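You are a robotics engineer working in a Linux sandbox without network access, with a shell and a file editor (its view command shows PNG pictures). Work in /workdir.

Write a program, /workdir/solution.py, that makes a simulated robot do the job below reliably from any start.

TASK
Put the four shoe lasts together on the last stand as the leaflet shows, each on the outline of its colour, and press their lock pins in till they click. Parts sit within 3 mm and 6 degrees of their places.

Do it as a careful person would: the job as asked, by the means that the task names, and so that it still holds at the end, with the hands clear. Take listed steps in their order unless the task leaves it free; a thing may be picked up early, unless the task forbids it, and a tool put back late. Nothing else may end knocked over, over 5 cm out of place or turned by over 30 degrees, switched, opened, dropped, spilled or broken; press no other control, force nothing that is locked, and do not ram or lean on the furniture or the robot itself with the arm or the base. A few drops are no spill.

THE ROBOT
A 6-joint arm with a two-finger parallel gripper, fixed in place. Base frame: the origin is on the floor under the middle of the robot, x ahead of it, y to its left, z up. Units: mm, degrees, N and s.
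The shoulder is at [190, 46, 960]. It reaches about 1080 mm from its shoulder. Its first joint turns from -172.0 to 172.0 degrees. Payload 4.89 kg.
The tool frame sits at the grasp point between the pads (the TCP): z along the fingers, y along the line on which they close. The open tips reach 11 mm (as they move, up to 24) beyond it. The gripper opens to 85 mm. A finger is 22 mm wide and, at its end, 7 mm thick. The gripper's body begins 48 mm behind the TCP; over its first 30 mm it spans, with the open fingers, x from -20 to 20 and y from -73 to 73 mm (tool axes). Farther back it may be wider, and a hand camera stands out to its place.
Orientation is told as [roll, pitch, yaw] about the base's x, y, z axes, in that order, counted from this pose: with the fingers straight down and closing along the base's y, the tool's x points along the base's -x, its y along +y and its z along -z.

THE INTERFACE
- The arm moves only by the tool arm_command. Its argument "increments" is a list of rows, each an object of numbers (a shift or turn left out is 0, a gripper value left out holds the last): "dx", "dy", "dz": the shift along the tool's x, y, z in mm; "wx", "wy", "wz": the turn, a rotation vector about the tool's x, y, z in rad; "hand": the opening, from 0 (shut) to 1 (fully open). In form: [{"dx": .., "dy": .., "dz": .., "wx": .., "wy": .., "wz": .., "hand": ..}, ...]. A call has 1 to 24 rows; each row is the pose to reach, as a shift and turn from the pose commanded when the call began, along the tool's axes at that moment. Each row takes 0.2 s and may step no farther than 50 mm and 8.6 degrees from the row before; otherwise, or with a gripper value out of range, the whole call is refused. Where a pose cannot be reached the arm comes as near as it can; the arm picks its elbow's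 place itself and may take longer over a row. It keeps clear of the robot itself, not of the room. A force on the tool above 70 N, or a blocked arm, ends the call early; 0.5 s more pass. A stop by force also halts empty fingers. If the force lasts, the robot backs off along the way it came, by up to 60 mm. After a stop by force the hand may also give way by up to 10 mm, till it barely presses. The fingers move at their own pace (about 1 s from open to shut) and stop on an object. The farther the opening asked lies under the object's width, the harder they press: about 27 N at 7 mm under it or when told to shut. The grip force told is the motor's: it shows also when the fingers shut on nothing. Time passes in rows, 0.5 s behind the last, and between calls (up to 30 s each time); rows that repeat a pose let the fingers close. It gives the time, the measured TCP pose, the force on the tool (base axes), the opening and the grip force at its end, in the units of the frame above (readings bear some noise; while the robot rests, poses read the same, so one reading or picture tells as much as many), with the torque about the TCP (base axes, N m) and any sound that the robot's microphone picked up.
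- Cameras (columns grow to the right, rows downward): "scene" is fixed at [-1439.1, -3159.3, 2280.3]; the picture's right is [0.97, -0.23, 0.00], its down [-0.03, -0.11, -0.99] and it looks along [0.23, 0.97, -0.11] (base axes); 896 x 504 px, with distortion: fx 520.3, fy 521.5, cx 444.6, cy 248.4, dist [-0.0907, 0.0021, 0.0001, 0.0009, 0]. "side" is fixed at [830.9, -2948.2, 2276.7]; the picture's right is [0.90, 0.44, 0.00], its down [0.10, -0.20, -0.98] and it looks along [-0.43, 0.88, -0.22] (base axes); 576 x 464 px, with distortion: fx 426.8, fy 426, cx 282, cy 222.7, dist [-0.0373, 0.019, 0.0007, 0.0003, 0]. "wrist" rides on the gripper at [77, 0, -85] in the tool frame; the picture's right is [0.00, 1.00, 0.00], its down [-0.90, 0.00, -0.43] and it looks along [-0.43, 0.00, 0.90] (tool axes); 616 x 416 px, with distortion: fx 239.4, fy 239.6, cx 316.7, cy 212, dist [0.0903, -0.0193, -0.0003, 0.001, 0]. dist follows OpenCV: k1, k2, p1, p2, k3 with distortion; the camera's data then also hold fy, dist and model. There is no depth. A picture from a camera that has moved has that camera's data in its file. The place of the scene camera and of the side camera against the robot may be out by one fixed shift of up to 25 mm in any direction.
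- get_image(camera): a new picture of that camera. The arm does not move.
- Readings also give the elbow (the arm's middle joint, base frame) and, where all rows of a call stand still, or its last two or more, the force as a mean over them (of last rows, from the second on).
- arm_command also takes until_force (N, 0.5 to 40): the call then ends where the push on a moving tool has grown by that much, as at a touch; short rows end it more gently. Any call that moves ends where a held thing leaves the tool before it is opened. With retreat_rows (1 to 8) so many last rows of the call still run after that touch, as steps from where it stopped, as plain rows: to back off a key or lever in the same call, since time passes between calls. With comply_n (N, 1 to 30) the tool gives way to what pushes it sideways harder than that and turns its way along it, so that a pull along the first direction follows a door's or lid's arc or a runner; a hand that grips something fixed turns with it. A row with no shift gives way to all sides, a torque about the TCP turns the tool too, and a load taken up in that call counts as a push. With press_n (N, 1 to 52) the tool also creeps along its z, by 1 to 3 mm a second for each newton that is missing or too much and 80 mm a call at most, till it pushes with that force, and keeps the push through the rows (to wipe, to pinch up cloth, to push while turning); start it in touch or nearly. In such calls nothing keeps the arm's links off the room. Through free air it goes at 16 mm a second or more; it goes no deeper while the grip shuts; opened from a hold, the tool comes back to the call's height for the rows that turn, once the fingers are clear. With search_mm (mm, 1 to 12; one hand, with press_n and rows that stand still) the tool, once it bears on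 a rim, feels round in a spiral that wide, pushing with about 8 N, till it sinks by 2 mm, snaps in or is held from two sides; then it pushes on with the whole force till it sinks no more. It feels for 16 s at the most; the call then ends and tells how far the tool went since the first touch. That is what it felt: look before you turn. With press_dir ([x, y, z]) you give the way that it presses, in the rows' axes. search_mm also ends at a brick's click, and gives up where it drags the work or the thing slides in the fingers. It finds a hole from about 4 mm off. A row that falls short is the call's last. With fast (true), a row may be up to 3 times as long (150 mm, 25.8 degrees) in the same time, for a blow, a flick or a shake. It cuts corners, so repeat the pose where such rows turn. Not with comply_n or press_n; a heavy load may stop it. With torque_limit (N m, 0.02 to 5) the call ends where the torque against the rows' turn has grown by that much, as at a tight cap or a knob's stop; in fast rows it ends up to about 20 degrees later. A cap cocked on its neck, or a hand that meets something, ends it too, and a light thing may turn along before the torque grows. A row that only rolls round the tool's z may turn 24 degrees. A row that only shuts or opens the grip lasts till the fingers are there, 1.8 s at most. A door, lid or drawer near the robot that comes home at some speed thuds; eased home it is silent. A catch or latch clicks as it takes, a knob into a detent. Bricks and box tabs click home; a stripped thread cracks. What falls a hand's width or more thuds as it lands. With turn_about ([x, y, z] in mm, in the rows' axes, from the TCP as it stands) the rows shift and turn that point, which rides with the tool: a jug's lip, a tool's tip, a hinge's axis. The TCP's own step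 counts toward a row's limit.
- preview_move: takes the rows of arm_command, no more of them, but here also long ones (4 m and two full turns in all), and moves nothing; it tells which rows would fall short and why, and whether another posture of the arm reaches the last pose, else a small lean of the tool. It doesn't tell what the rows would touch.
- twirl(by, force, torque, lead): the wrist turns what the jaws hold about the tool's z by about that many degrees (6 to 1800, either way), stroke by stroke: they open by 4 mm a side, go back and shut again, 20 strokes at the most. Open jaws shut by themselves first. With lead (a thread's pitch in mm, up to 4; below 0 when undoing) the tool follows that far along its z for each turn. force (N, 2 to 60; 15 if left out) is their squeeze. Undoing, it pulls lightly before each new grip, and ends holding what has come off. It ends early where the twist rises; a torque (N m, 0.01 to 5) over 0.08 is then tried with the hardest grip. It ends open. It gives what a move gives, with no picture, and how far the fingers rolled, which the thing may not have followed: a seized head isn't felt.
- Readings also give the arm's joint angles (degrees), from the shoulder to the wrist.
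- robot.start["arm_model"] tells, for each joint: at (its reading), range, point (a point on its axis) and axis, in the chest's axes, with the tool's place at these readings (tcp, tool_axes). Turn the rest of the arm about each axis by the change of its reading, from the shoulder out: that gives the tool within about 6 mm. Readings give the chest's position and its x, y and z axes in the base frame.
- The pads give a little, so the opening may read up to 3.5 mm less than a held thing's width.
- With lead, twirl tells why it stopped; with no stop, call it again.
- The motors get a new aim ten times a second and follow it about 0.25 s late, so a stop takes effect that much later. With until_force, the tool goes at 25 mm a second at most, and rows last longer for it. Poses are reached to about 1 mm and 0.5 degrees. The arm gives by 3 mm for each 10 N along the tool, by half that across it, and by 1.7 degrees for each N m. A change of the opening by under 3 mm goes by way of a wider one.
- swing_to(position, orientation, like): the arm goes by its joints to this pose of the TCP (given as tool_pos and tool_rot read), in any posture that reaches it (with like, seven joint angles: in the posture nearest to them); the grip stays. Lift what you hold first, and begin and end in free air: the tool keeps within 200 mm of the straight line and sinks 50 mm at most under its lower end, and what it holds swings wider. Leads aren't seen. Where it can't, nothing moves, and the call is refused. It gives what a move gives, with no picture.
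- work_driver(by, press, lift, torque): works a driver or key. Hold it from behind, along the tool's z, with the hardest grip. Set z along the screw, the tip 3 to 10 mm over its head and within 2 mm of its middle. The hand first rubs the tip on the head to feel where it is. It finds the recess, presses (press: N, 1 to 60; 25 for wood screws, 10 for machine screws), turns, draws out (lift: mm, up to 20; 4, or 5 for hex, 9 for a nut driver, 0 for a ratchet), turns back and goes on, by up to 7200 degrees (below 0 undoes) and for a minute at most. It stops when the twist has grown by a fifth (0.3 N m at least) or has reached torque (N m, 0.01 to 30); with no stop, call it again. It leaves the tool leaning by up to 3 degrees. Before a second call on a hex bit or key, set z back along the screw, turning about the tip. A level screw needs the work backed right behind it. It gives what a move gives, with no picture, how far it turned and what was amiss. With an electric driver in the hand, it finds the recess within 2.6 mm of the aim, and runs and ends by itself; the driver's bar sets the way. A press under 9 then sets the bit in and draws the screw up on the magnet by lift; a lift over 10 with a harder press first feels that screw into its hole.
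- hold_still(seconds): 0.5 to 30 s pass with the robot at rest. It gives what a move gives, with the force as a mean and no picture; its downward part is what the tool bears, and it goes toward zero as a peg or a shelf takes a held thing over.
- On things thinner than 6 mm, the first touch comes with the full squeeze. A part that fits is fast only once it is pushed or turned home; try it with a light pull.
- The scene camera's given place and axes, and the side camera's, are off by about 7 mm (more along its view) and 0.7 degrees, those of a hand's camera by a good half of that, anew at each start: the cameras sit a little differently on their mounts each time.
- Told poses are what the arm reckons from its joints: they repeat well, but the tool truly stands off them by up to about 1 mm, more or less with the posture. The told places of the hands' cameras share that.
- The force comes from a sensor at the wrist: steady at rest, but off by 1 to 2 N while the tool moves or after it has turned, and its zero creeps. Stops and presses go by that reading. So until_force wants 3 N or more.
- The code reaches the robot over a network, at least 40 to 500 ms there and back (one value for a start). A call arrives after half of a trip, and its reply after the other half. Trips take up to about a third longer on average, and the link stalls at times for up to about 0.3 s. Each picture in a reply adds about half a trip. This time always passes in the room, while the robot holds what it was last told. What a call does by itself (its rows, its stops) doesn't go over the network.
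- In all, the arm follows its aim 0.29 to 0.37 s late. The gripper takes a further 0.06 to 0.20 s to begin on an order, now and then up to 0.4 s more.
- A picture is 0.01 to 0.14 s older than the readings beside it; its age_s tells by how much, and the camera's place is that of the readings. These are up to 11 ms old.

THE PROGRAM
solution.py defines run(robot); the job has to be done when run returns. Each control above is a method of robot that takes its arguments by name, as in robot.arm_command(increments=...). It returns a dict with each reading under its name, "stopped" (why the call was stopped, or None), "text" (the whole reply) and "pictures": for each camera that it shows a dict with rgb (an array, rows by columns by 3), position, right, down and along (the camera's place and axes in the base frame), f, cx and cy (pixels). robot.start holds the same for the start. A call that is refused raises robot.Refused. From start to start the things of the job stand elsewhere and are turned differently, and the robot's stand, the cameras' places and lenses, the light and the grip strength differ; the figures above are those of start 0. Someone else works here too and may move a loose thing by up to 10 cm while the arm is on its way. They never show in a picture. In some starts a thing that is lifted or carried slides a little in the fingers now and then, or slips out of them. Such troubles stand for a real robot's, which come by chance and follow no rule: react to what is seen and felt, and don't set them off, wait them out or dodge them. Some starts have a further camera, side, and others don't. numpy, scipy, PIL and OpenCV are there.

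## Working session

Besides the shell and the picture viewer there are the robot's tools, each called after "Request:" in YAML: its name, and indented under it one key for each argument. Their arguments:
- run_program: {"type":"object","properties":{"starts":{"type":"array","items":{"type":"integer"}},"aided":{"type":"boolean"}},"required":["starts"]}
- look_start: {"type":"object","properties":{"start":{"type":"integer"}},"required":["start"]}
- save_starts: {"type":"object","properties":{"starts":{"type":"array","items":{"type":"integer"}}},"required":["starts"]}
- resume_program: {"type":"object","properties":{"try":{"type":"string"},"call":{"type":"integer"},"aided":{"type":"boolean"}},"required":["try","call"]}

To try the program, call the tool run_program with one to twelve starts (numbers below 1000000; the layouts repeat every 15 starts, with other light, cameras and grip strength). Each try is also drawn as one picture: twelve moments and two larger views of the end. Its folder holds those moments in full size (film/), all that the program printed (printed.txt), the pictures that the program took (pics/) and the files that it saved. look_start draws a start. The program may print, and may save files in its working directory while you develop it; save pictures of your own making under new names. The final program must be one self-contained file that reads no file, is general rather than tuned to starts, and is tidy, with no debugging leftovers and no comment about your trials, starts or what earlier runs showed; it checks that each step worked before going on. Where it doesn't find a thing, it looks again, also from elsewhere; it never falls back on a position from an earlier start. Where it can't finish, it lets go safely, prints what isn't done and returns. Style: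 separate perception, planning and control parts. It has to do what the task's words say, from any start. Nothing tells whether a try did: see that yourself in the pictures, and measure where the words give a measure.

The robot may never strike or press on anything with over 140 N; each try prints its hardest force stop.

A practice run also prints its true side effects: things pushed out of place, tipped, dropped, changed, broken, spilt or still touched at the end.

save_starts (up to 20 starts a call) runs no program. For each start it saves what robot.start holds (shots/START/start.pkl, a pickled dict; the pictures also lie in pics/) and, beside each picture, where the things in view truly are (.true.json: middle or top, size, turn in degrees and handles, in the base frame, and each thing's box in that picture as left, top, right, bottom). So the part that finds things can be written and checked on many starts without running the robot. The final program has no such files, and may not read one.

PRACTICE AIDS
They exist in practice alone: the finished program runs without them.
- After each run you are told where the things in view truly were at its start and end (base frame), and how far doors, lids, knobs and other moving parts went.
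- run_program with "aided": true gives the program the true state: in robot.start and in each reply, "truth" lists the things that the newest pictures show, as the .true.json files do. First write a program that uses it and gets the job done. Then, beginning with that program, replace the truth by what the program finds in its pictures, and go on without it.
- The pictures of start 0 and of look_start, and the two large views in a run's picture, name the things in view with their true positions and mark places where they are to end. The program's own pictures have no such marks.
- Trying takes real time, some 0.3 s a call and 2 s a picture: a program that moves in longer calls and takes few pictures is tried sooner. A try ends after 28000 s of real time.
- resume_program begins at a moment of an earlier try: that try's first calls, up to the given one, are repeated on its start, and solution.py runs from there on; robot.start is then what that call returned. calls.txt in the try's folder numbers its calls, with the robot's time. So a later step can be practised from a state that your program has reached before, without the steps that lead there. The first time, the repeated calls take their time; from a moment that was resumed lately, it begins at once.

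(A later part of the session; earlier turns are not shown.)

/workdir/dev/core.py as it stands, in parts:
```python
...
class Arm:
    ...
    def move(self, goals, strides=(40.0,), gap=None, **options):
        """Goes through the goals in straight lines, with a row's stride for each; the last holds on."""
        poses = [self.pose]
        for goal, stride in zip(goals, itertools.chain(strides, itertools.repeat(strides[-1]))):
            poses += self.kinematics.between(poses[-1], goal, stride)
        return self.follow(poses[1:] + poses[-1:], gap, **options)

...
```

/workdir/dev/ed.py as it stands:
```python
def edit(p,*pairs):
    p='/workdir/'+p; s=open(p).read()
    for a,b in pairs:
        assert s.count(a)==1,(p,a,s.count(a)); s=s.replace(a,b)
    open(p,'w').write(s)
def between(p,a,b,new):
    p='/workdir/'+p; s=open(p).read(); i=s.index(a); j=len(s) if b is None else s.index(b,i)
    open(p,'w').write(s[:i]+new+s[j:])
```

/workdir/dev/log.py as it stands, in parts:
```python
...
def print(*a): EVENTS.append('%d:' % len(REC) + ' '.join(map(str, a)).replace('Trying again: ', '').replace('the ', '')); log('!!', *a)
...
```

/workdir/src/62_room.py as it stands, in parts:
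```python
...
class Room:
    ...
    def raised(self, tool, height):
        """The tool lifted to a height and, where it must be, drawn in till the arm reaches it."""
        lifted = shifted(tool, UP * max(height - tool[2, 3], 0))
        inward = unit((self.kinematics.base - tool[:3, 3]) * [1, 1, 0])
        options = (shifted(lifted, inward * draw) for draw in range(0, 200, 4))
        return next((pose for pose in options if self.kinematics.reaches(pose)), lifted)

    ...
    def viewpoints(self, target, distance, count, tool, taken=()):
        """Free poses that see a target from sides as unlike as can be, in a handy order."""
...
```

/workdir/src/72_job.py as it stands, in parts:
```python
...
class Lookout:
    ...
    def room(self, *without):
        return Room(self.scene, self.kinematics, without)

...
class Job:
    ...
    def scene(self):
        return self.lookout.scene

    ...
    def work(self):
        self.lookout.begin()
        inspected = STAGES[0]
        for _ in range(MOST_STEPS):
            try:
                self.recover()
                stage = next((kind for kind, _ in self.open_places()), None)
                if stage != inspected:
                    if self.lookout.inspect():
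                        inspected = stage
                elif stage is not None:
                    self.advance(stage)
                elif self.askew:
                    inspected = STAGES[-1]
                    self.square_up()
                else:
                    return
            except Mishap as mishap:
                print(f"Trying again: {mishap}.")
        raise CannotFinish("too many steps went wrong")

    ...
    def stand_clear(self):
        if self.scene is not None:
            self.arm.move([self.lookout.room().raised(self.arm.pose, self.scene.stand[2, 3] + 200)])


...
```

```bash
cd /workdir; cat src/10_head.py src/70_arm.py src/62_room.py
```

```text
"""Assembles four shoe lasts on their stand: heels, foreparts, instep blocks, lock pins.

Lengths are in mm, angles in degrees and poses are 4 x 4 matrices in the base frame, unless
a name or a comment says otherwise. The file has five parts: geometry, models, perception,
planning and control.
"""
import itertools
from collections import defaultdict
from contextlib import suppress
from dataclasses import dataclass
from functools import cached_property, lru_cache

import cv2
import numpy as np
from scipy import ndimage
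from scipy.interpolate import CubicSpline
from scipy.optimize import least_squares
from scipy.spatial import ConvexHull
from scipy.spatial.transform import Rotation
from scipy.special import comb

# ======================================================================================
# Geometry
# ======================================================================================

UP = np.array([0.0, 0.0, 1.0])
FINGERS_DOWN = np.diag([-1.0, 1.0, -1.0])


def rotation(x=0.0, y=0.0, z=0.0):
    """The matrix of a rotation vector."""
    return cv2.Rodrigues(np.radians([x, y, z]))[0]


def rotation_vector(matrix):
    return Rotation.from_matrix(matrix).as_rotvec(degrees=True)


def frame(position=(0.0, 0.0, 0.0), axes=np.eye(3)):
    pose = np.eye(4)
    pose[:3, :3], pose[:3, 3] = axes, position
    return pose


def inverse(pose):
    return frame(-pose[:3, :3].T @ pose[:3, 3], pose[:3, :3].T)


def apply(pose, points):
    return np.asarray(points) @ pose[:3, :3].T + pose[:3, 3]


def shifted(pose, shift):
    return frame(shift) @ pose


def nudged(pose, step, pivot):
    """The pose turned about the pivot by step[3:] and shifted by step[:3]."""
    turn = rotation(*step[3:])
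    return frame(pivot + step[:3] - turn @ pivot, turn) @ pose


def step_between(old, new, pivot):
    """The step for which nudged(old, step, pivot) is new."""
    change = new @ inverse(old)
    return np.r_[apply(change, pivot) - pivot, rotation_vector(change[:3, :3])]


def length(vector):
    return np.linalg.norm(vector, axis=-1)


def unit(vector):
    return np.asarray(vector) / np.maximum(length(vector), 1e-9)[..., None]


def angle_between(a, b):
    return np.degrees(np.arccos(np.clip(unit(a) @ unit(b), -1, 1)))


def heading(vector):
    return np.degrees(np.arctan2(vector[1], vector[0]))


def wrapped(angle):
    return (angle + 180) % 360 - 180


def least_turn(a, b):
    """The rotation vector that takes direction a to direction b by the shortest way."""
    axis = np.cross(a, b)
    if length(axis) < 1e-9:
        axis = np.cross(a, [1.0, 0.3, 0.1])
    return unit(axis) * angle_between(a, b)


def tilt_of(pose):
    return angle_between(pose[:3, 2], UP)


def levelled(pose):
    return frame(pose[:3, 3], rotation(z=heading(pose[:3, 0])))


def tool_axes(yaw, lean=0.0, towards=0.0):
    """Fingers down and turned by yaw, then with their tips leant towards a heading."""
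    return rotation(*(rotation(z=towards) @ [0, -lean, 0])) @ rotation(z=yaw) @ FINGERS_DOWN


def box_corners(low, high):
    return np.array(list(itertools.product(*zip(low, high))), float)


def box_points(low, high, spacing):
    """A lattice that fills a box, its faces included."""
    ticks = [np.linspace(a, b, int(np.ceil((b - a) / spacing)) + 1) for a, b in zip(low, high)]
    return np.stack(np.meshgrid(*ticks, indexing="ij"), -1).reshape(-1, len(ticks))


def filled(corners, spacing):
    """The corners of a convex solid and points on the lines between them, about so far apart."""
    steps = int(length(np.ptp(corners, axis=0)) / spacing) + 2
    points = np.linspace(corners[:, None], corners[None], steps).reshape(-1, 3)
    return np.vstack([corners, points[np.unique(np.round(points / spacing), axis=0, return_index=True)[1]]])


def centroid(corners):
    """The centre of a convex solid's volume."""
    apex = corners.mean(0)
    faces = corners[ConvexHull(corners, qhull_options="QJ").simplices] - apex
    return apex + np.average(faces.sum(1) / 4, axis=0, weights=np.abs(np.linalg.det(faces)))


def circle(radius, z, count=32):
    angle = np.linspace(0, 2 * np.pi, count, endpoint=False)
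    return np.c_[radius * np.cos(angle), radius * np.sin(angle), np.full(count, float(z))]


def sphere_directions(count):
    """Unit vectors spread evenly over all directions."""
    z = np.linspace(1 - 1 / count, 1 / count - 1, count)
    angle = np.pi * (3 - np.sqrt(5)) * np.arange(count)
    return np.c_[np.sqrt(1 - z * z) * np.cos(angle), np.sqrt(1 - z * z) * np.sin(angle), z]


def within(points, box, margin=0.0):
    """Which points lie over a box's ground plan."""
    flat = np.asarray(points)[..., :2]
    return ((flat >= np.array(box[0][:2]) - margin) & (flat <= np.array(box[1][:2]) + margin)).all(-1)


# ======================================================================================
# Control: the arm
# ======================================================================================

class Mishap(Exception):
    """A step went wrong in a way that a new look and a new plan may mend."""


class CannotFinish(Exception):
    """There is no way on."""


class Arm:
    """Sends poses to the robot and keeps its latest readings.

    Rows count from the measured pose, so each call makes up for what the last one missed.
    """

    MOST_ROWS = 24
    STIFFNESS = 2.3  # N for each mm that the aim lies beyond a contact

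    def __init__(self, robot):
        self.robot = robot
        self.kinematics = Kinematics(robot.start)
        self.mount_error = np.eye(4)
        self.clicks = 0
        self._reading_errors = [np.zeros(6)]
        self._read(robot.start)

    def _read(self, reply):
        axes = Rotation.from_euler("xyz", reply["tool_rot"], degrees=True).as_matrix()
        self._reading = frame(reply["tool_pos"], axes @ FINGERS_DOWN)
        self.gap = float(reply["finger_gap"])
        self.clicks += any(word in str(reply.get("heard")) for word in ("snap", "click"))
        return reply

    @property
    def pose(self):
        """The tool's pose, rid of the readings' steady error against the camera's place."""
        return nudged(self._reading, np.mean(self._reading_errors, axis=0), self._reading[:3, 3])

    def look(self):
        view = View(self.robot.get_image(camera="wrist")["pictures"]["wrist"], self.gap, self.mount_error)
        self._reading_errors.append(step_between(self._reading, view.tool, self._reading[:3, 3]))
        return view

    def follow(self, poses, gap=None, **options):
        """Runs through the poses; tells whether the arm got to the end."""
        hand = {} if gap is None else {"hand": float(np.clip(gap / FULL_GAP, 0, 1))}
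        for first in range(0, len(poses), self.MOST_ROWS):
            rows = []
            for change in inverse(poses[first - 1] if first else self.pose) @ poses[first:first + self.MOST_ROWS]:
                values = np.r_[change[:3, 3], np.radians(rotation_vector(change[:3, :3]))]
                rows.append(dict(zip(("dx", "dy", "dz", "wx", "wy", "wz"), np.round(values, 6).tolist()), **hand))
            try:
                reply = self._read(self.robot.arm_command(increments=rows, **options))
            except self.robot.Refused as refusal:
                raise Mishap(f"a move was refused: {refusal}") from refusal
            if reply["stopped"] or "out of reach" in reply["text"]:
                return False
        return True

    def move(self, goals, strides=(40.0,), gap=None, **options):
        """Goes through the goals in straight lines, with a row's stride for each; the last holds on."""
        poses = [self.pose]
        for goal, stride in zip(goals, itertools.chain(strides, itertools.repeat(strides[-1]))):
            poses += self.kinematics.between(poses[-1], goal, stride)
        return self.follow(poses[1:] + poses[-1:], gap, **options)

    def lower(self, goal, force):
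        """Goes to a goal, slowly at the end, unless something pushes back first."""
        way = (self.pose - goal)[:3, 3]
        if length(way) < 14:
            return self.move([goal], (2.0,), until_force=force)
        return self.move([shifted(goal, 10 * unit(way)), goal], (5.0, 2.0), until_force=force)

    def feel_in(self):
        """Feels round, pressing lightly down, till the held part sinks into the opening that it bears on."""
        self.follow([self.pose] * 2, press_n=9, search_mm=5, press_dir=(-self.pose[2, :3]).tolist())

    def grip(self, gap):
        self.follow([self.pose], gap)

    def height_over(self, pose):
        return self.pose[2, 3] - pose[2, 3]


# ======================================================================================
# Planning: room for the hand
# ======================================================================================

OUTWARD = np.vstack([circle(np.cos(np.radians(rise)), np.sin(np.radians(rise)), count)
                     for rise, count in ((0, 32), (14, 16), (28, 16), (45, 12), (65, 8), (90, 1))])
FIXED_BOXES = [STAND_BOX, BENCH_BOX,
               ((-600, -800, -12), (-436, 1500, 1500)),  # the wall behind
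               ((-600, -800, -12), (1500, -626, 1500)),  # the wall at the green end
               ((-432, 604, -12), (270, 690, 20)),  # other work, low at first
               ((-432, 690, -12), (270, 1500, 110)),
               ((-432, 680, -12), (-140, 1500, 260))]
ARM_RADIUS, BODY_BERTH, AMPLE = 62.0, 4.0, 25.0


@lru_cache(maxsize=None)
def hand_points(gap):
    """Points all over the hand in the tool frame, and the berth to be given to each."""
    fingers = np.vstack([filled(solid, 6.0 if len(solid) < 12 else 11.0) for solid in finger_solids(gap)])
    body = np.vstack([box_points(low, high, 20.0) for low, high in BODY_BOXES])
    return np.vstack([fingers, body]), np.r_[np.zeros(len(fingers)), np.full(len(body), BODY_BERTH)]


class Obstacle:
    """The convex hull of a thing, with all the space beneath it."""

    def __init__(self, pose, corners):
        points = apply(pose, corners)
        self.normals = OUTWARD @ rotation(z=heading(pose[:3, 0])).T
        self.offsets = (points @ self.normals.T).max(0)
        self.low, self.high = np.r_[points.min(0)[:2], -np.inf], points.max(0)

    def distances(self, points):
        return (points @ self.normals.T - self.offsets).max(1)


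class Room:
    """The free space over the bench. A pose that is free can be reached from straight above."""

    def __init__(self, scene, kinematics, without=()):
        self.kinematics = kinematics
        things = [(scene.stand, box_corners(*box)) for box in FIXED_BOXES]
        things += [(scene.leaflet, LEAFLET), (scene.block, box_corners(*BLOCK_BOX))]
        things += [(part.pose, part.shape.hull) for part in scene.others(*without)]
        self.obstacles = [Obstacle(pose, corners) for pose, corners in things if pose is not None]

    def clearance(self, tool, gap, load=None, also=()):
        """How near the arm, the hand and a load (points in the tool frame) come to anything."""
        if not self.kinematics.reaches(tool):
            return -np.inf
        points, berths = hand_points(round(gap))
        groups = [(apply(tool, points), berths), (self.kinematics.solve(tool)[1], ARM_RADIUS)]
        if load is not None:
            groups.append((apply(tool, load), 0.0))
        least = AMPLE
        for points, berths in groups:
            low, high = points.min(0) - np.max(berths), points.max(0) + np.max(berths)
            for obstacle in itertools.chain(also, self.obstacles):
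                if max((obstacle.low - high).max(), (low - obstacle.high).max()) < least:
                    least = min(least, (obstacle.distances(points) - berths).min())
        return least

    def opening(self, part, grasp):
        """The finger gap that leaves most play round a part, and what tightness costs; or None."""
        tool = part.pose @ grasp.pose
        if not self.kinematics.reaches(shifted(tool, UP * 45), spare=3) or self.clearance(tool, grasp.width) < 0.8:
            return None
        itself = [Obstacle(part.pose, part.shape.hull)]
        best, most = None, 1.0
        for gap in np.unique(np.minimum(grasp.width + np.array([6, 10, 15, 22, 32, 44]), FULL_GAP)):
            play = min(self.clearance(shifted(tool, UP * 4), gap, also=itself), 7.0)
            if play > most + 0.3:
                best, most = gap, play
            elif best is not None:
                break
        return None if best is None else (best, 14 / most - 2)

    def raised(self, tool, height):
        """The tool lifted to a height and, where it must be, drawn in till the arm reaches it."""
        lifted = shifted(tool, UP * max(height - tool[2, 3], 0))
        inward = unit((self.kinematics.base - tool[:3, 3]) * [1, 1, 0])
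        options = (shifted(lifted, inward * draw) for draw in range(0, 200, 4))
        return next((pose for pose in options if self.kinematics.reaches(pose)), lifted)

    def route(self, start, goal, gap, load=None, height=0.0):
        """Way-points up from start, across at this height or more, and down to goal; or None."""
        height = max(height, min(start[2, 3], goal[2, 3]))
        options = [(rise + detour, way) for rise in (0, 25, 40, 60, 80, 100, 130, 170, 220, 280)
                   for detour, way in self._crossings(*(self.raised(pose, height + rise) for pose in (start, goal)))]
        if load is not None:  # it stays low at first, so as not to fall far if it slips
            options += [(cost - 20 + lift / 10, [self.raised(start, start[2, 3] + lift), middle, way[-1]])
                        for cost, way in options if len(way) == 2 and way[0][2, 3] > start[2, 3] + 50
                        for middle in self.kinematics.between(*way, 40, 360)[2:-1][:1] for lift in (25, 42)]
        best, most = None, 0.0
        for _, way in sorted(options, key=lambda option: option[0]):
            legs = (self.kinematics.between(a, b, 20, 6) for a, b in zip(way, way[1:]))
            nearest = AMPLE
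            for pose in itertools.chain(way, itertools.chain.from_iterable(legs)):
                nearest = min(nearest, self.clearance(pose, gap, load))
                if nearest <= most + 1.5:
                    break
            else:
                best, most = way + [goal], nearest
            if most >= 17:
                break
        return best

    def _crossings(self, start, goal):
        """The straight way and some that bend towards the middle of the arm's reach, with costs."""
        def drawn(pose, share):
            outward = (pose[:3, 3] - self.kinematics.base) * [1, 1, 0]
            return shifted(pose, share * (580 * unit(outward) - outward))

        yield 0, [start, goal]
        for share in (0.25, 0.6):
            yield 90 + 150 * share, [start, drawn(start, share), goal]
            yield 90 + 150 * share, [start, drawn(goal, share), goal]
            yield 130 + 150 * share, [start, drawn(start, share), drawn(goal, share), goal]
        poses = self.kinematics.between(start, goal)
        yield 200, [start, drawn(poses[(len(poses) - 1) // 2], 1.0), goal]

    def viewpoints(self, target, distance, count, tool, taken=()):
        """Free poses that see a target from sides as unlike as can be, in a handy order."""
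        neutral, bearing = self.kinematics.neutral_yaw(target), self.kinematics.bearing(target)
        poses = [looking_at(target, tool_axes(neutral + yaw, lean, towards), distance)
                 for yaw in range(-150, 151, 30)
                 for lean, towards in ((0, 0), (18, neutral + yaw), (20, bearing), (35, bearing))]
        poses = [pose for pose in poses if self.clearance(pose, FULL_GAP) >= 20]
        sights = [apply(pose, CAMERA_ON_TOOL[:3, 3]) - target for pose in poses]
        yaws = [self.kinematics.coordinates(pose)[5] - self.kinematics.coordinates(tool)[5] for pose in poses]
        used, chosen = [view.eye - target for view in taken], []

        def worth(k):
            novelty = min([angle_between(sights[k], sight) for sight in used] + [40])
            return novelty - abs(yaws[k]) / 25 - 0.6 * max(angle_between(sights[k], UP) - 28, 0)

        for _ in range(min(count, len(poses))):
            chosen.append(max(set(range(len(poses))) - set(chosen), key=worth))
            used.append(sights[chosen[-1]])
        backwards = sum(yaws[k] for k in chosen) < 0
        return [poses[k] for k in sorted(chosen, key=yaws.__getitem__, reverse=backwards)]
```

```bash
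cd /workdir; cat dev/log.py dev/probe.py dev/ev.py; cat dev/endoff.py
```

```text
# ---------------- development harness ----------------
import pickle, time, traceback, sys, builtins
np.set_printoptions(precision=1, suppress=True, linewidth=200)
LOG = open('log.txt', 'w'); REC = []; JOB = []; EVENTS = []
def log(*a): builtins.print(*a, file=LOG, flush=True)
def print(*a): EVENTS.append('%d:' % len(REC) + ' '.join(map(str, a)).replace('Trying again: ', '').replace('the ', '')); log('!!', *a)
def pname(p): return (p.colour or '_')[0] + p.kind[0]
def _scene(): return JOB[0].lookout.scene if JOB else None
def caller(k=2): return '<'.join(f.name for f in traceback.extract_stack()[-k - 1::-1][:5] if f.name not in ('w', 'follow', 'move', 'work', 'run', '_follow', '_look'))
def _wrap(owner, name, after):
    old = getattr(owner, name) if owner else globals()[name]
    def w(*a, **k):
        t = time.process_time(); r = old(*a, **k); after(r, time.process_time() - t, *a, **k); return r
    setattr(owner, name, w) if owner else globals().__setitem__(name, w)
_wrap(Job, '__init__', lambda r, t, self, robot: JOB.append(self))
_wrap(Arm, '_read', lambda r, t, self, reply: setattr(self, 'reply', reply))
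def _f(r, t, self, poses, gap=None, **o):
    sc = _scene(); q = self.reply; self.ncall = getattr(self, 'ncall', 0) + 1
    log('   ', caller(), 't%.0f' % q['t'], sc.local(self.pose[:3, 3]) if sc else '', 'short', step_between(poses[-1], self.pose, self.pose[:3, 3]), 'F', np.array(q['contact_force']), 'gap', self.gap, q['grasp_force'], (q['stopped'] or '')[11:48], q.get('heard') or '', 'OUTOFREACH' * ('out of reach' in q['text']))
_wrap(Arm, 'follow', _f)
class _Rb:
    def __init__(s, r): s.get_image = lambda **k: r
_oldlook = Arm.look
def _look(self):
    r = self.robot.get_image(camera="wrist"); pic = r["pictures"]["wrist"]; sc = _scene()
    REC.append(dict(pic={k: v for k, v in pic.items() if k != 'rgb'}, png=cv2.imencode('.png', np.asarray(pic['rgb']))[1], pose=self.pose, gap=self.gap, mount=self.mount_error, truth=r.get('truth', []), who=caller(1), t=self.reply['t'],
                    scene=sc and dict(stand=sc.stand, leaflet=sc.leaflet, block=sc.block, parts=[(p.kind, p.colour, p.pose, p.placed, p.home) for p in sc.parts])))
    log('  LOOK', len(REC) - 1, caller(1))
    rb, self.robot = self.robot, _Rb(r); v = _oldlook(self); self.robot = rb; return v
Arm.look = _look
def _truth(p):
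    mid = apply(p.pose, (p.shape.points.min(0) + p.shape.points.max(0)) / 2)
    ts = [t for t in REC[-1]['truth'] if p.kind in t['name'] and (p.colour or 'lock') in t['name']]
    if not ts: return ''
    t = min(ts, key=lambda t: length(t['centre'] - mid))
    return 'TRUE-me %s yaw %.0f tilt %s/%.0f' % (t['centre'] - mid, wrapped(t['yaw'] - heading(p.pose[:3, 0])) * (p.kind != 'pin'), t['tilt'], tilt_of(p.pose))
def _r(r, t, views, part, *a, **k):
    c = caller()
    if not c.startswith(('is_gone', '<listcomp', '<genexpr')) and not (c.startswith('in_hand') and a[2] is SLIDING): log('  refit', c, pname(part), 'score %.2f' % r[1], step_between(part.pose, r[0].pose, part.centre), _truth(r[0]))
_wrap(None, 'refit', _r)
_wrap(None, 'in_hand', lambda r, t, view, part, *a, **k: (r is None or part.offset(r.pose) > 1.5) and print('slid', pname(part), r and step_between(part.pose, r.pose, part.centre), _truth(r or part)))
_wrap(Handler, '__init__', lambda r, t, self, lo, pl, m, sh=0: log('MOVE', m.action, pname(m.part), _scene().local(m.part.centre), 'tilt %.0f cost %.1f lean %.0f width %.1f gap %.0f' % (tilt_of(m.part.pose), m.cost, m.grasp.lean, m.grasp.width, m.gap), 'axis', m.grasp.pose[:3, 1], 'tip', apply(m.grasp.pose, (0, 0, finger_reach(m.grasp.width)))))
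_wrap(Lookout, 'update', lambda r, t, self, *a, **k: log('UPDATE %.1fs' % t, len(self.scene.parts), ' '.join('%s%s' % (pname(p), '*' if p.placed else '/%d' % tilt_of(p.pose) if tilt_of(p.pose) > 2 else '') for p in self.scene.parts), [self.scene.local(l) for l in self.leads]))
_wrap(Lookout, 'lose', lambda r, t, self, p: print('lose', pname(p), _truth(p)))
_wrap(Job, 'press', lambda r, t, self, p, f: log('PRESS', pname(p), f, '%.1f' % r))
_wrap(Arm, 'feel_in', lambda r, t, self: print('feel'))
_run = run
def run(robot):
    try: _run(robot)
    except Exception: print('CRASH', traceback.format_exc()[-600:])
    pickle.dump(REC, open('rec.pk', 'wb'))
    sc = _scene()
    builtins.print('placed', sc and sum(p.placed for p in sc.parts), 'clicks', JOB[0].arm.clicks, 'looks', len(REC), 't', JOB[0].arm.reply['t'], 'cpu %.0f' % time.process_time(), '|', '|'.join(e[:26] for e in EVENTS if 'slid' not in e and 'lose' not in e)[-200:])


_enter = Handler.enter; NPROBE = [START]; PROBED = set()
def _probe(self, mouth):
    if self.part.kind in ('forepart', 'instep') and self.part.name not in PROBED:
        PROBED.add(self.part.name); NPROBE[0] += 1
        d, base = [((1, 0), 0.5), ((0, 1), 0.7), ((-1, 0), 0.4), ((0, -1), 0.7)][NPROBE[0] % 4]; out = []
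        self.arm.move([self.tool_for(shifted(mouth, 16 * UP))], (20.0,))
        for s in np.arange(0, 4, 0.4 if d[0] >= 0 else 0.3):
            m = mouth @ frame((base + d[0] * s, d[1] * s, 0))
            self.arm.move([self.tool_for(shifted(m, 4 * UP))], (4.0,))
            a = apply(inverse(mouth), (self.arm.pose @ self.held)[:3, 3])
            ok = self.arm.lower(self.tool_for(shifted(m, -4 * UP)), 5)
            b = apply(inverse(mouth), (self.arm.pose @ self.held)[:3, 3])
            out.append('%.1f,%.1f%s' % (*((a + b) / 2)[:2], '' if ok else ' STOP z%.1f' % b[2]))
            self.arm.move([shifted(self.arm.pose, (4 - b[2]) * UP)], (4.0,))
            if not ok: break
        log('PROBE', pname(self.part), d, ' '.join(out[-3:]))
        self.arm.move([self.tool_for(shifted(mouth, 16 * UP))], (20.0,))
        return False
    return _enter(self, mouth)
if 910000 <= START < 920000: Handler.enter = _probe
def _offaim(self, mouth):
    if self.part.name not in PROBED:
        if self.part.kind != 'pin': PROBED.add(self.part.name)
        a = RNG.uniform(0, 360); e = level_axis(a) * RNG.uniform(1.5, 3.5); log('OFFAIM', e); mouth = mouth @ frame(e)
    return _enter(self, mouth)
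if 920000 <= START < 930000:
    Handler.enter = _offaim
    if START % 2: LEANS = LEANS[1:]
import sys,re,glob
f=sorted(glob.glob(f'/workdir/runs/*start{sys.argv[1]}/log.txt'))[-1]; lo=int(sys.argv[2]) if len(sys.argv)>2 else 0; hi=int(sys.argv[3]) if len(sys.argv)>3 else 9999
look=0; out=[]
def nums(s): return ','.join('%d'%round(float(x)) for x in re.findall(r'-?[\d.]+',s))
for l in open(f):
    l=l.strip(); w=l.split(); s=None
    if l.startswith('LOOK'): look=int(w[1])
    elif l.startswith('MOVE'):
        t=int(re.search(r'tilt (\d+)',l)[1]); s='\n'*(len(''.join(out).split('\n')[-1])>120)+'%d:%s %s'%(look,w[1].upper(),w[2])+('(%s t%d l%s)'%(nums(re.search(r'\[.*?\]',l)[0]),t,re.search(r'lean (\d+)',l)[1]) if t or w[1]!='fit' or w[2]=='_p' else '')
    elif l.startswith('CHAOS'): s='DROP@'+nums(l[9:])
    elif l.startswith('PRESS'): s='press %s %s'%(w[1],w[3])
    elif l.startswith('UPDATE'): s='%d:U%s'%(look,w[2])+''.join(' '+x for x in w[3:] if '/' in x)
    elif l.startswith('!! lose'): m=re.search(r'\[(.*?)\].*tilt (\S+)',l); s='lose %s'%w[2]+('[%s t%s]'%(nums(m[1]),m[2]) if m else '')
    elif l.startswith('!! slid'): s='slid'+' None'*('None' in l)
    elif l.startswith('!!'): s='"'+' '.join(w[1:][-3:])[:40]+'"'
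    if s and lo<=look<=hi: out.append(s+' ')
print(''.join(out))
from rec import *
import os
for f in sorted(sum([glob.glob(f'/workdir/runs/{a}*/rec.pk') for a in sys.argv[1:]],[])):
    run=f.split('/')[-2]; n=len(recs(run)); v,sc=get(run,n-1); out=[]
    if not v.truth: continue
    for p in sc.parts:
        if p.kind!='pin' and p.placed:
            t=true_part(v,p)
            if t is None: continue
            d=(sc.local(t.centre)-sc.local(p.centre)); out.append((round(abs(d[1]),1),pname(p),round(wrapped(heading(t.pose[:3,0])-heading(p.pose[:3,0])))))
    print(run[:3],run[9:],len(out),' '.join('%s:%s/%s'%(b,a,c) for a,b,c in sorted(out)[::-1][:2]),end=' | ')
    _C.clear() if 0 else None
    import rec; rec._C.clear()
```

```bash
cd /workdir; export OMP_NUM_THREADS=1; grep -n "taken" src/*.py; python - <<'E'
exec(open('dev/ed.py').read())
edit('src/62_room.py',("def viewpoints(self, target, distance, count, tool, taken=()):","def viewpoints(self, target, distance, count, tool):"),
("used, chosen = [view.eye - target for view in taken], []","used, chosen = [], []"))
edit('src/72_job.py',("""            except Mishap as mishap:
                print(f"Trying again: {mishap}.")""","""            except (Mishap, ValueError, ArithmeticError) as mishap:  # the latter two: a fit that broke down
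                print(f"Trying again: {mishap}.")"""),
("""        if self.scene is not None:
            self.arm.move([self.lookout.room().raised(self.arm.pose, self.scene.stand[2, 3] + 200)])""",
"""        if self.scene is not None:
            with suppress(Mishap):
                self.arm.move([self.lookout.room().raised(self.arm.pose, self.scene.stand[2, 3] + 200)])"""))
E
./build.sh dev/log.py dev/chaos.py dev/probe.py; cat dev/chaos.py | head -40
```

```text
src/20_models.py:223:        self.mirages = []  # places at which something else was taken for a pin
src/30_view.py:39:        """Brightness and a two-channel chroma, with the camera's colour cast taken out."""
src/62_room.py:122:    def viewpoints(self, target, distance, count, tool, taken=()):
src/62_room.py:131:        used, chosen = [view.eye - target for view in taken], []
src/72_job.py:131:        """Forgets earlier doubts about the place that a part has just taken."""


import os
START = int(os.getcwd().split('start')[-1]) if 'start' in os.getcwd() else 0
RNG = np.random.default_rng(START); DROPPED = defaultdict(int)
_carry = Handler.carry
def _slip(self, tool, sag=0.0):
    kind = self.part.kind
    if not sag and DROPPED[kind] < (3 if kind == 'pin' else 2) and RNG.random() < (0.6 if kind == 'pin' else 0.35):
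        way = self.room.route(self.arm.pose, tool, self.arm.gap, apply(self.held, self.part.shape.hull))
        if way:
            poses = [self.arm.pose]
            for g in way: poses += self.arm.kinematics.between(poses[-1], g, 25)
            if len(poses) > 8:
                k = RNG.integers(2, len(poses)); DROPPED[kind] += 1
                self.arm.follow(poses[1:k + 1]); self.arm.grip(self.arm.gap + 7); log('CHAOS', pname(self.part), self.scene.local(self.arm.pose[:3, 3]))
                self.arm.grip(0); return False
    return _carry(self, tool, sag)
if 900000 <= START < 910000: Handler.carry = _slip
```

Request:
run_program:
  starts: [920001,920006,140,141]
  aided: true

```text
start 920001: the program ran to its end; ended at 1286 s after 573 calls; force stops 0; side effects: none; picture: runs/025_start920001/film.png
truly, at the start (base frame, mm): green last heel middle [758.0, 232.0, 774.0], turned 93.0 degrees; green last forepart middle [808.0, -295.0, 751.0], turned -10.0 degrees; green instep block middle [851.0, 423.0, 763.0], turned -15.0 degrees; yellow last heel middle [801.0, -393.0, 774.0], turned -35.0 degrees; yellow last forepart middle [881.0, 173.0, 751.0], turned 152.0 degrees; yellow instep block middle [542.0, -390.0, 763.0], turned -96.0 degrees; blue last heel middle [685.0, 375.0, 774.0], turned 70.0 degrees; blue last forepart middle [780.0, -574.0, 751.0], turned 44.0 degrees; blue instep block middle [589.0, 374.0, 763.0], turned 90.0 degrees; orange last heel middle [872.0, -157.0, 774.0], turned 172.0 degrees; orange last forepart middle [661.0, 205.0, 751.0], turned -51.0 degrees; orange instep block middle [641.0, -427.0, 763.0], turned 30.0 degrees; lock pin middle [622.0, -327.0, 755.0], turned 22.0 degrees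; lock pin middle [622.0, 50.0, 755.0], turned 43.0 degrees; lock pin middle [892.0, -9.0, 755.0], turned -81.0 degrees; lock pin middle [548.0, 64.0, 755.0], turned -40.0 degrees
truly, at the end (base frame, mm): green last heel middle [785.0, 48.0, 786.0], turned -180.0 degrees; green last forepart middle [721.0, 48.0, 763.0], turned 180.0 degrees; green instep block middle [735.0, 48.0, 797.0], turned 180.0 degrees; yellow last heel middle [787.0, -40.0, 786.0], turned -180.0 degrees; yellow last forepart middle [719.0, -41.0, 763.0], turned -180.0 degrees; yellow instep block middle [734.0, -40.0, 797.0], turned 180.0 degrees; blue last heel middle [787.0, -129.0, 786.0], turned -180.0 degrees; blue last forepart middle [716.0, -129.0, 763.0], turned 180.0 degrees; blue instep block middle [731.0, -129.0, 797.0], turned 180.0 degrees; orange last heel middle [788.0, -216.0, 786.0], turned -180.0 degrees; orange last forepart middle [713.0, -218.0, 763.0], turned -179.0 degrees; orange instep block middle [730.0, -217.0, 797.0], turned -180.0 degrees; lock pin middle [782.0, -216.0, 815.0], turned 21.0 degrees; lock pin middle [782.0, -40.0, 815.0], turned 44.0 degrees; lock pin middle [782.0, -129.0, 815.0], turned 138.0 degrees; lock pin middle [782.0, 48.0, 815.0], turned -40.0 degrees
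placed 16 clicks 4 looks 131 t 1286.1 cpu 52 | 18:feel|44:grip on yellow forepart|81:feel|104:lock pin slipped out o|115:feel|131:Done: four lasts are t

start 920006: the program ran to its end; ended at 1449 s after 627 calls; force stops 0; side effects: none; picture: runs/025_start920006/film.png
truly, at the start (base frame, mm): green last heel middle [915.0, 131.0, 774.0], turned -64.0 degrees; green last forepart middle [907.0, -126.0, 751.0], turned 77.0 degrees; green instep block middle [657.0, 30.0, 763.0], turned -37.0 degrees; yellow last heel middle [909.0, -445.0, 774.0], turned 112.0 degrees; yellow last forepart middle [641.0, 322.0, 751.0], turned -151.0 degrees; yellow instep block middle [756.0, -590.0, 763.0], turned 173.0 degrees; blue last heel middle [888.0, 54.0, 774.0], turned -69.0 degrees; blue last forepart middle [702.0, -463.0, 751.0], turned 150.0 degrees; blue instep block middle [938.0, 226.0, 763.0], turned -97.0 degrees; orange last heel middle [828.0, -423.0, 774.0], turned 13.0 degrees; orange last forepart middle [739.0, 171.0, 751.0], turned -153.0 degrees; orange instep block middle [961.0, -563.0, 763.0], turned -47.0 degrees; lock pin middle [613.0, 144.0, 755.0], turned 26.0 degrees; lock pin middle [578.0, 71.0, 755.0], turned -159.0 degrees; lock pin middle [655.0, -185.0, 755.0], turned -31.0 degrees
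truly, at the end (base frame, mm): green last heel middle [835.0, -3.0, 786.0], turned -180.0 degrees; green last forepart middle [772.0, -4.0, 763.0], turned -179.0 degrees; green instep block middle [786.0, -3.0, 797.0], turned -180.0 degrees; yellow last heel middle [836.0, -91.0, 786.0], turned -179.0 degrees; yellow last forepart middle [769.0, -92.0, 763.0], turned -179.0 degrees; yellow instep block middle [784.0, -91.0, 797.0], turned -180.0 degrees; blue last heel middle [837.0, -179.0, 786.0], turned -180.0 degrees; blue last forepart middle [766.0, -179.0, 763.0], turned -180.0 degrees; blue instep block middle [781.0, -179.0, 797.0], turned -180.0 degrees; orange last heel middle [839.0, -267.0, 786.0], turned -180.0 degrees; orange last forepart middle [764.0, -268.0, 763.0], turned -180.0 degrees; orange instep block middle [780.0, -268.0, 797.0], turned -179.0 degrees; lock pin middle [832.0, -91.0, 815.0], turned -17.0 degrees; lock pin middle [832.0, -3.0, 815.0], turned -171.0 degrees; lock pin middle [832.0, -267.0, 815.0], turned 177.0 degrees; lock pin middle [832.0, -179.0, 815.0], turned -29.0 degrees
placed 16 clicks 4 looks 150 t 1448.4 cpu 42 | ething has been move|74:blue forepart is not as|89:something has been move|105:feel|115:feel|124:feel|130:feel|132:feel|132:lock pin would not go |139:feel|141:feel|143:feel|150:Done: four lasts are t

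start 140: the program ran to its end; ended at 882 s after 367 calls; force stops 0; side effects: none; picture: runs/025_start140/film.png
truly, at the start (base frame, mm): green last heel middle [603.0, 252.0, 774.0], turned -177.0 degrees; green last forepart middle [712.0, -467.0, 751.0], turned 162.0 degrees; green instep block middle [865.0, 204.0, 763.0], turned -135.0 degrees; yellow last heel middle [541.0, -251.0, 774.0], turned 64.0 degrees; yellow last forepart middle [699.0, 171.0, 751.0], turned -171.0 degrees; yellow instep block middle [594.0, -441.0, 763.0], turned -8.0 degrees; blue last heel middle [891.0, 80.0, 774.0], turned 59.0 degrees; blue last forepart middle [616.0, -633.0, 751.0], turned -46.0 degrees; blue instep block middle [925.0, 324.0, 763.0], turned 23.0 degrees; orange last heel middle [671.0, -369.0, 774.0], turned -6.0 degrees; orange last forepart middle [714.0, 406.0, 751.0], turned 144.0 degrees; orange instep block middle [848.0, -382.0, 763.0], turned -27.0 degrees; lock pin middle [782.0, 62.0, 755.0], turned -34.0 degrees; lock pin middle [533.0, 176.0, 755.0], turned -122.0 degrees; lock pin middle [608.0, -124.0, 756.0], turned -5.0 degrees; pin block middle [586.0, -86.0, 749.0], turned -99.0 degrees
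truly, at the end (base frame, mm): green last heel middle [785.0, -3.0, 786.0], turned 180.0 degrees; green last forepart middle [722.0, -3.0, 763.0], turned 179.0 degrees; green instep block middle [735.0, -3.0, 797.0], turned -180.0 degrees; yellow last heel middle [786.0, -91.0, 786.0], turned 180.0 degrees; yellow last forepart middle [719.0, -91.0, 763.0], turned 179.0 degrees; yellow instep block middle [733.0, -91.0, 797.0], turned 179.0 degrees; blue last heel middle [787.0, -179.0, 786.0], turned 180.0 degrees; blue last forepart middle [716.0, -179.0, 763.0], turned 180.0 degrees; blue instep block middle [731.0, -179.0, 797.0], turned 179.0 degrees; orange last heel middle [788.0, -267.0, 786.0], turned 179.0 degrees; orange last forepart middle [713.0, -268.0, 763.0], turned 180.0 degrees; orange instep block middle [729.0, -267.0, 797.0], turned 180.0 degrees; lock pin middle [782.0, -3.0, 815.0], turned 160.0 degrees; lock pin middle [782.0, -267.0, 815.0], turned -84.0 degrees; lock pin middle [782.0, -179.0, 815.0], turned -169.0 degrees; lock pin middle [782.0, -91.0, 815.0], turned -3.0 degrees
placed 16 clicks 4 looks 95 t 881.6 cpu 29 | 95:Done: four lasts are to

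start 141: the program ran to its end; ended at 932 s after 477 calls; force stops 0; side effects: none; picture: runs/025_start141/film.png
truly, at the start (base frame, mm): green last heel middle [758.0, 231.0, 774.0], turned 93.0 degrees; green last forepart middle [808.0, -295.0, 751.0], turned -10.0 degrees; green instep block middle [851.0, 422.0, 763.0], turned -15.0 degrees; yellow last heel middle [801.0, -393.0, 774.0], turned -35.0 degrees; yellow last forepart middle [881.0, 172.0, 751.0], turned 152.0 degrees; yellow instep block middle [541.0, -390.0, 763.0], turned -96.0 degrees; blue last heel middle [685.0, 375.0, 774.0], turned 70.0 degrees; blue last forepart middle [779.0, -575.0, 751.0], turned 44.0 degrees; blue instep block middle [589.0, 374.0, 763.0], turned 90.0 degrees; orange last heel middle [872.0, -158.0, 774.0], turned 172.0 degrees; orange last forepart middle [661.0, 205.0, 751.0], turned -51.0 degrees; orange instep block middle [640.0, -427.0, 763.0], turned 30.0 degrees; lock pin middle [621.0, -327.0, 755.0], turned 22.0 degrees; lock pin middle [622.0, 50.0, 755.0], turned 43.0 degrees; lock pin middle [892.0, -9.0, 755.0], turned -81.0 degrees; lock pin middle [549.0, 64.0, 755.0], turned -40.0 degrees
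truly, at the end (base frame, mm): green last heel middle [785.0, 47.0, 786.0], turned -180.0 degrees; green last forepart middle [722.0, 47.0, 763.0], turned 180.0 degrees; green instep block middle [736.0, 47.0, 797.0], turned -180.0 degrees; yellow last heel middle [786.0, -41.0, 786.0], turned 180.0 degrees; yellow last forepart middle [718.0, -41.0, 763.0], turned 180.0 degrees; yellow instep block middle [733.0, -41.0, 797.0], turned 179.0 degrees; blue last heel middle [787.0, -129.0, 786.0], turned 180.0 degrees; blue last forepart middle [715.0, -129.0, 763.0], turned 180.0 degrees; blue instep block middle [731.0, -129.0, 797.0], turned 180.0 degrees; orange last heel middle [788.0, -217.0, 786.0], turned 180.0 degrees; orange last forepart middle [712.0, -217.0, 763.0], turned 180.0 degrees; orange instep block middle [729.0, -217.0, 797.0], turned 180.0 degrees; lock pin middle [782.0, -217.0, 815.0], turned 20.0 degrees; lock pin middle [782.0, 47.0, 815.0], turned 43.0 degrees; lock pin middle [782.0, -41.0, 815.0], turned -83.0 degrees; lock pin middle [782.0, -129.0, 815.0], turned -40.0 degrees
placed 16 clicks 4 looks 114 t 932.0 cpu 29 | 23:orange heel has turned |74:green instep slipped ou|114:Done: four lasts are t
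```

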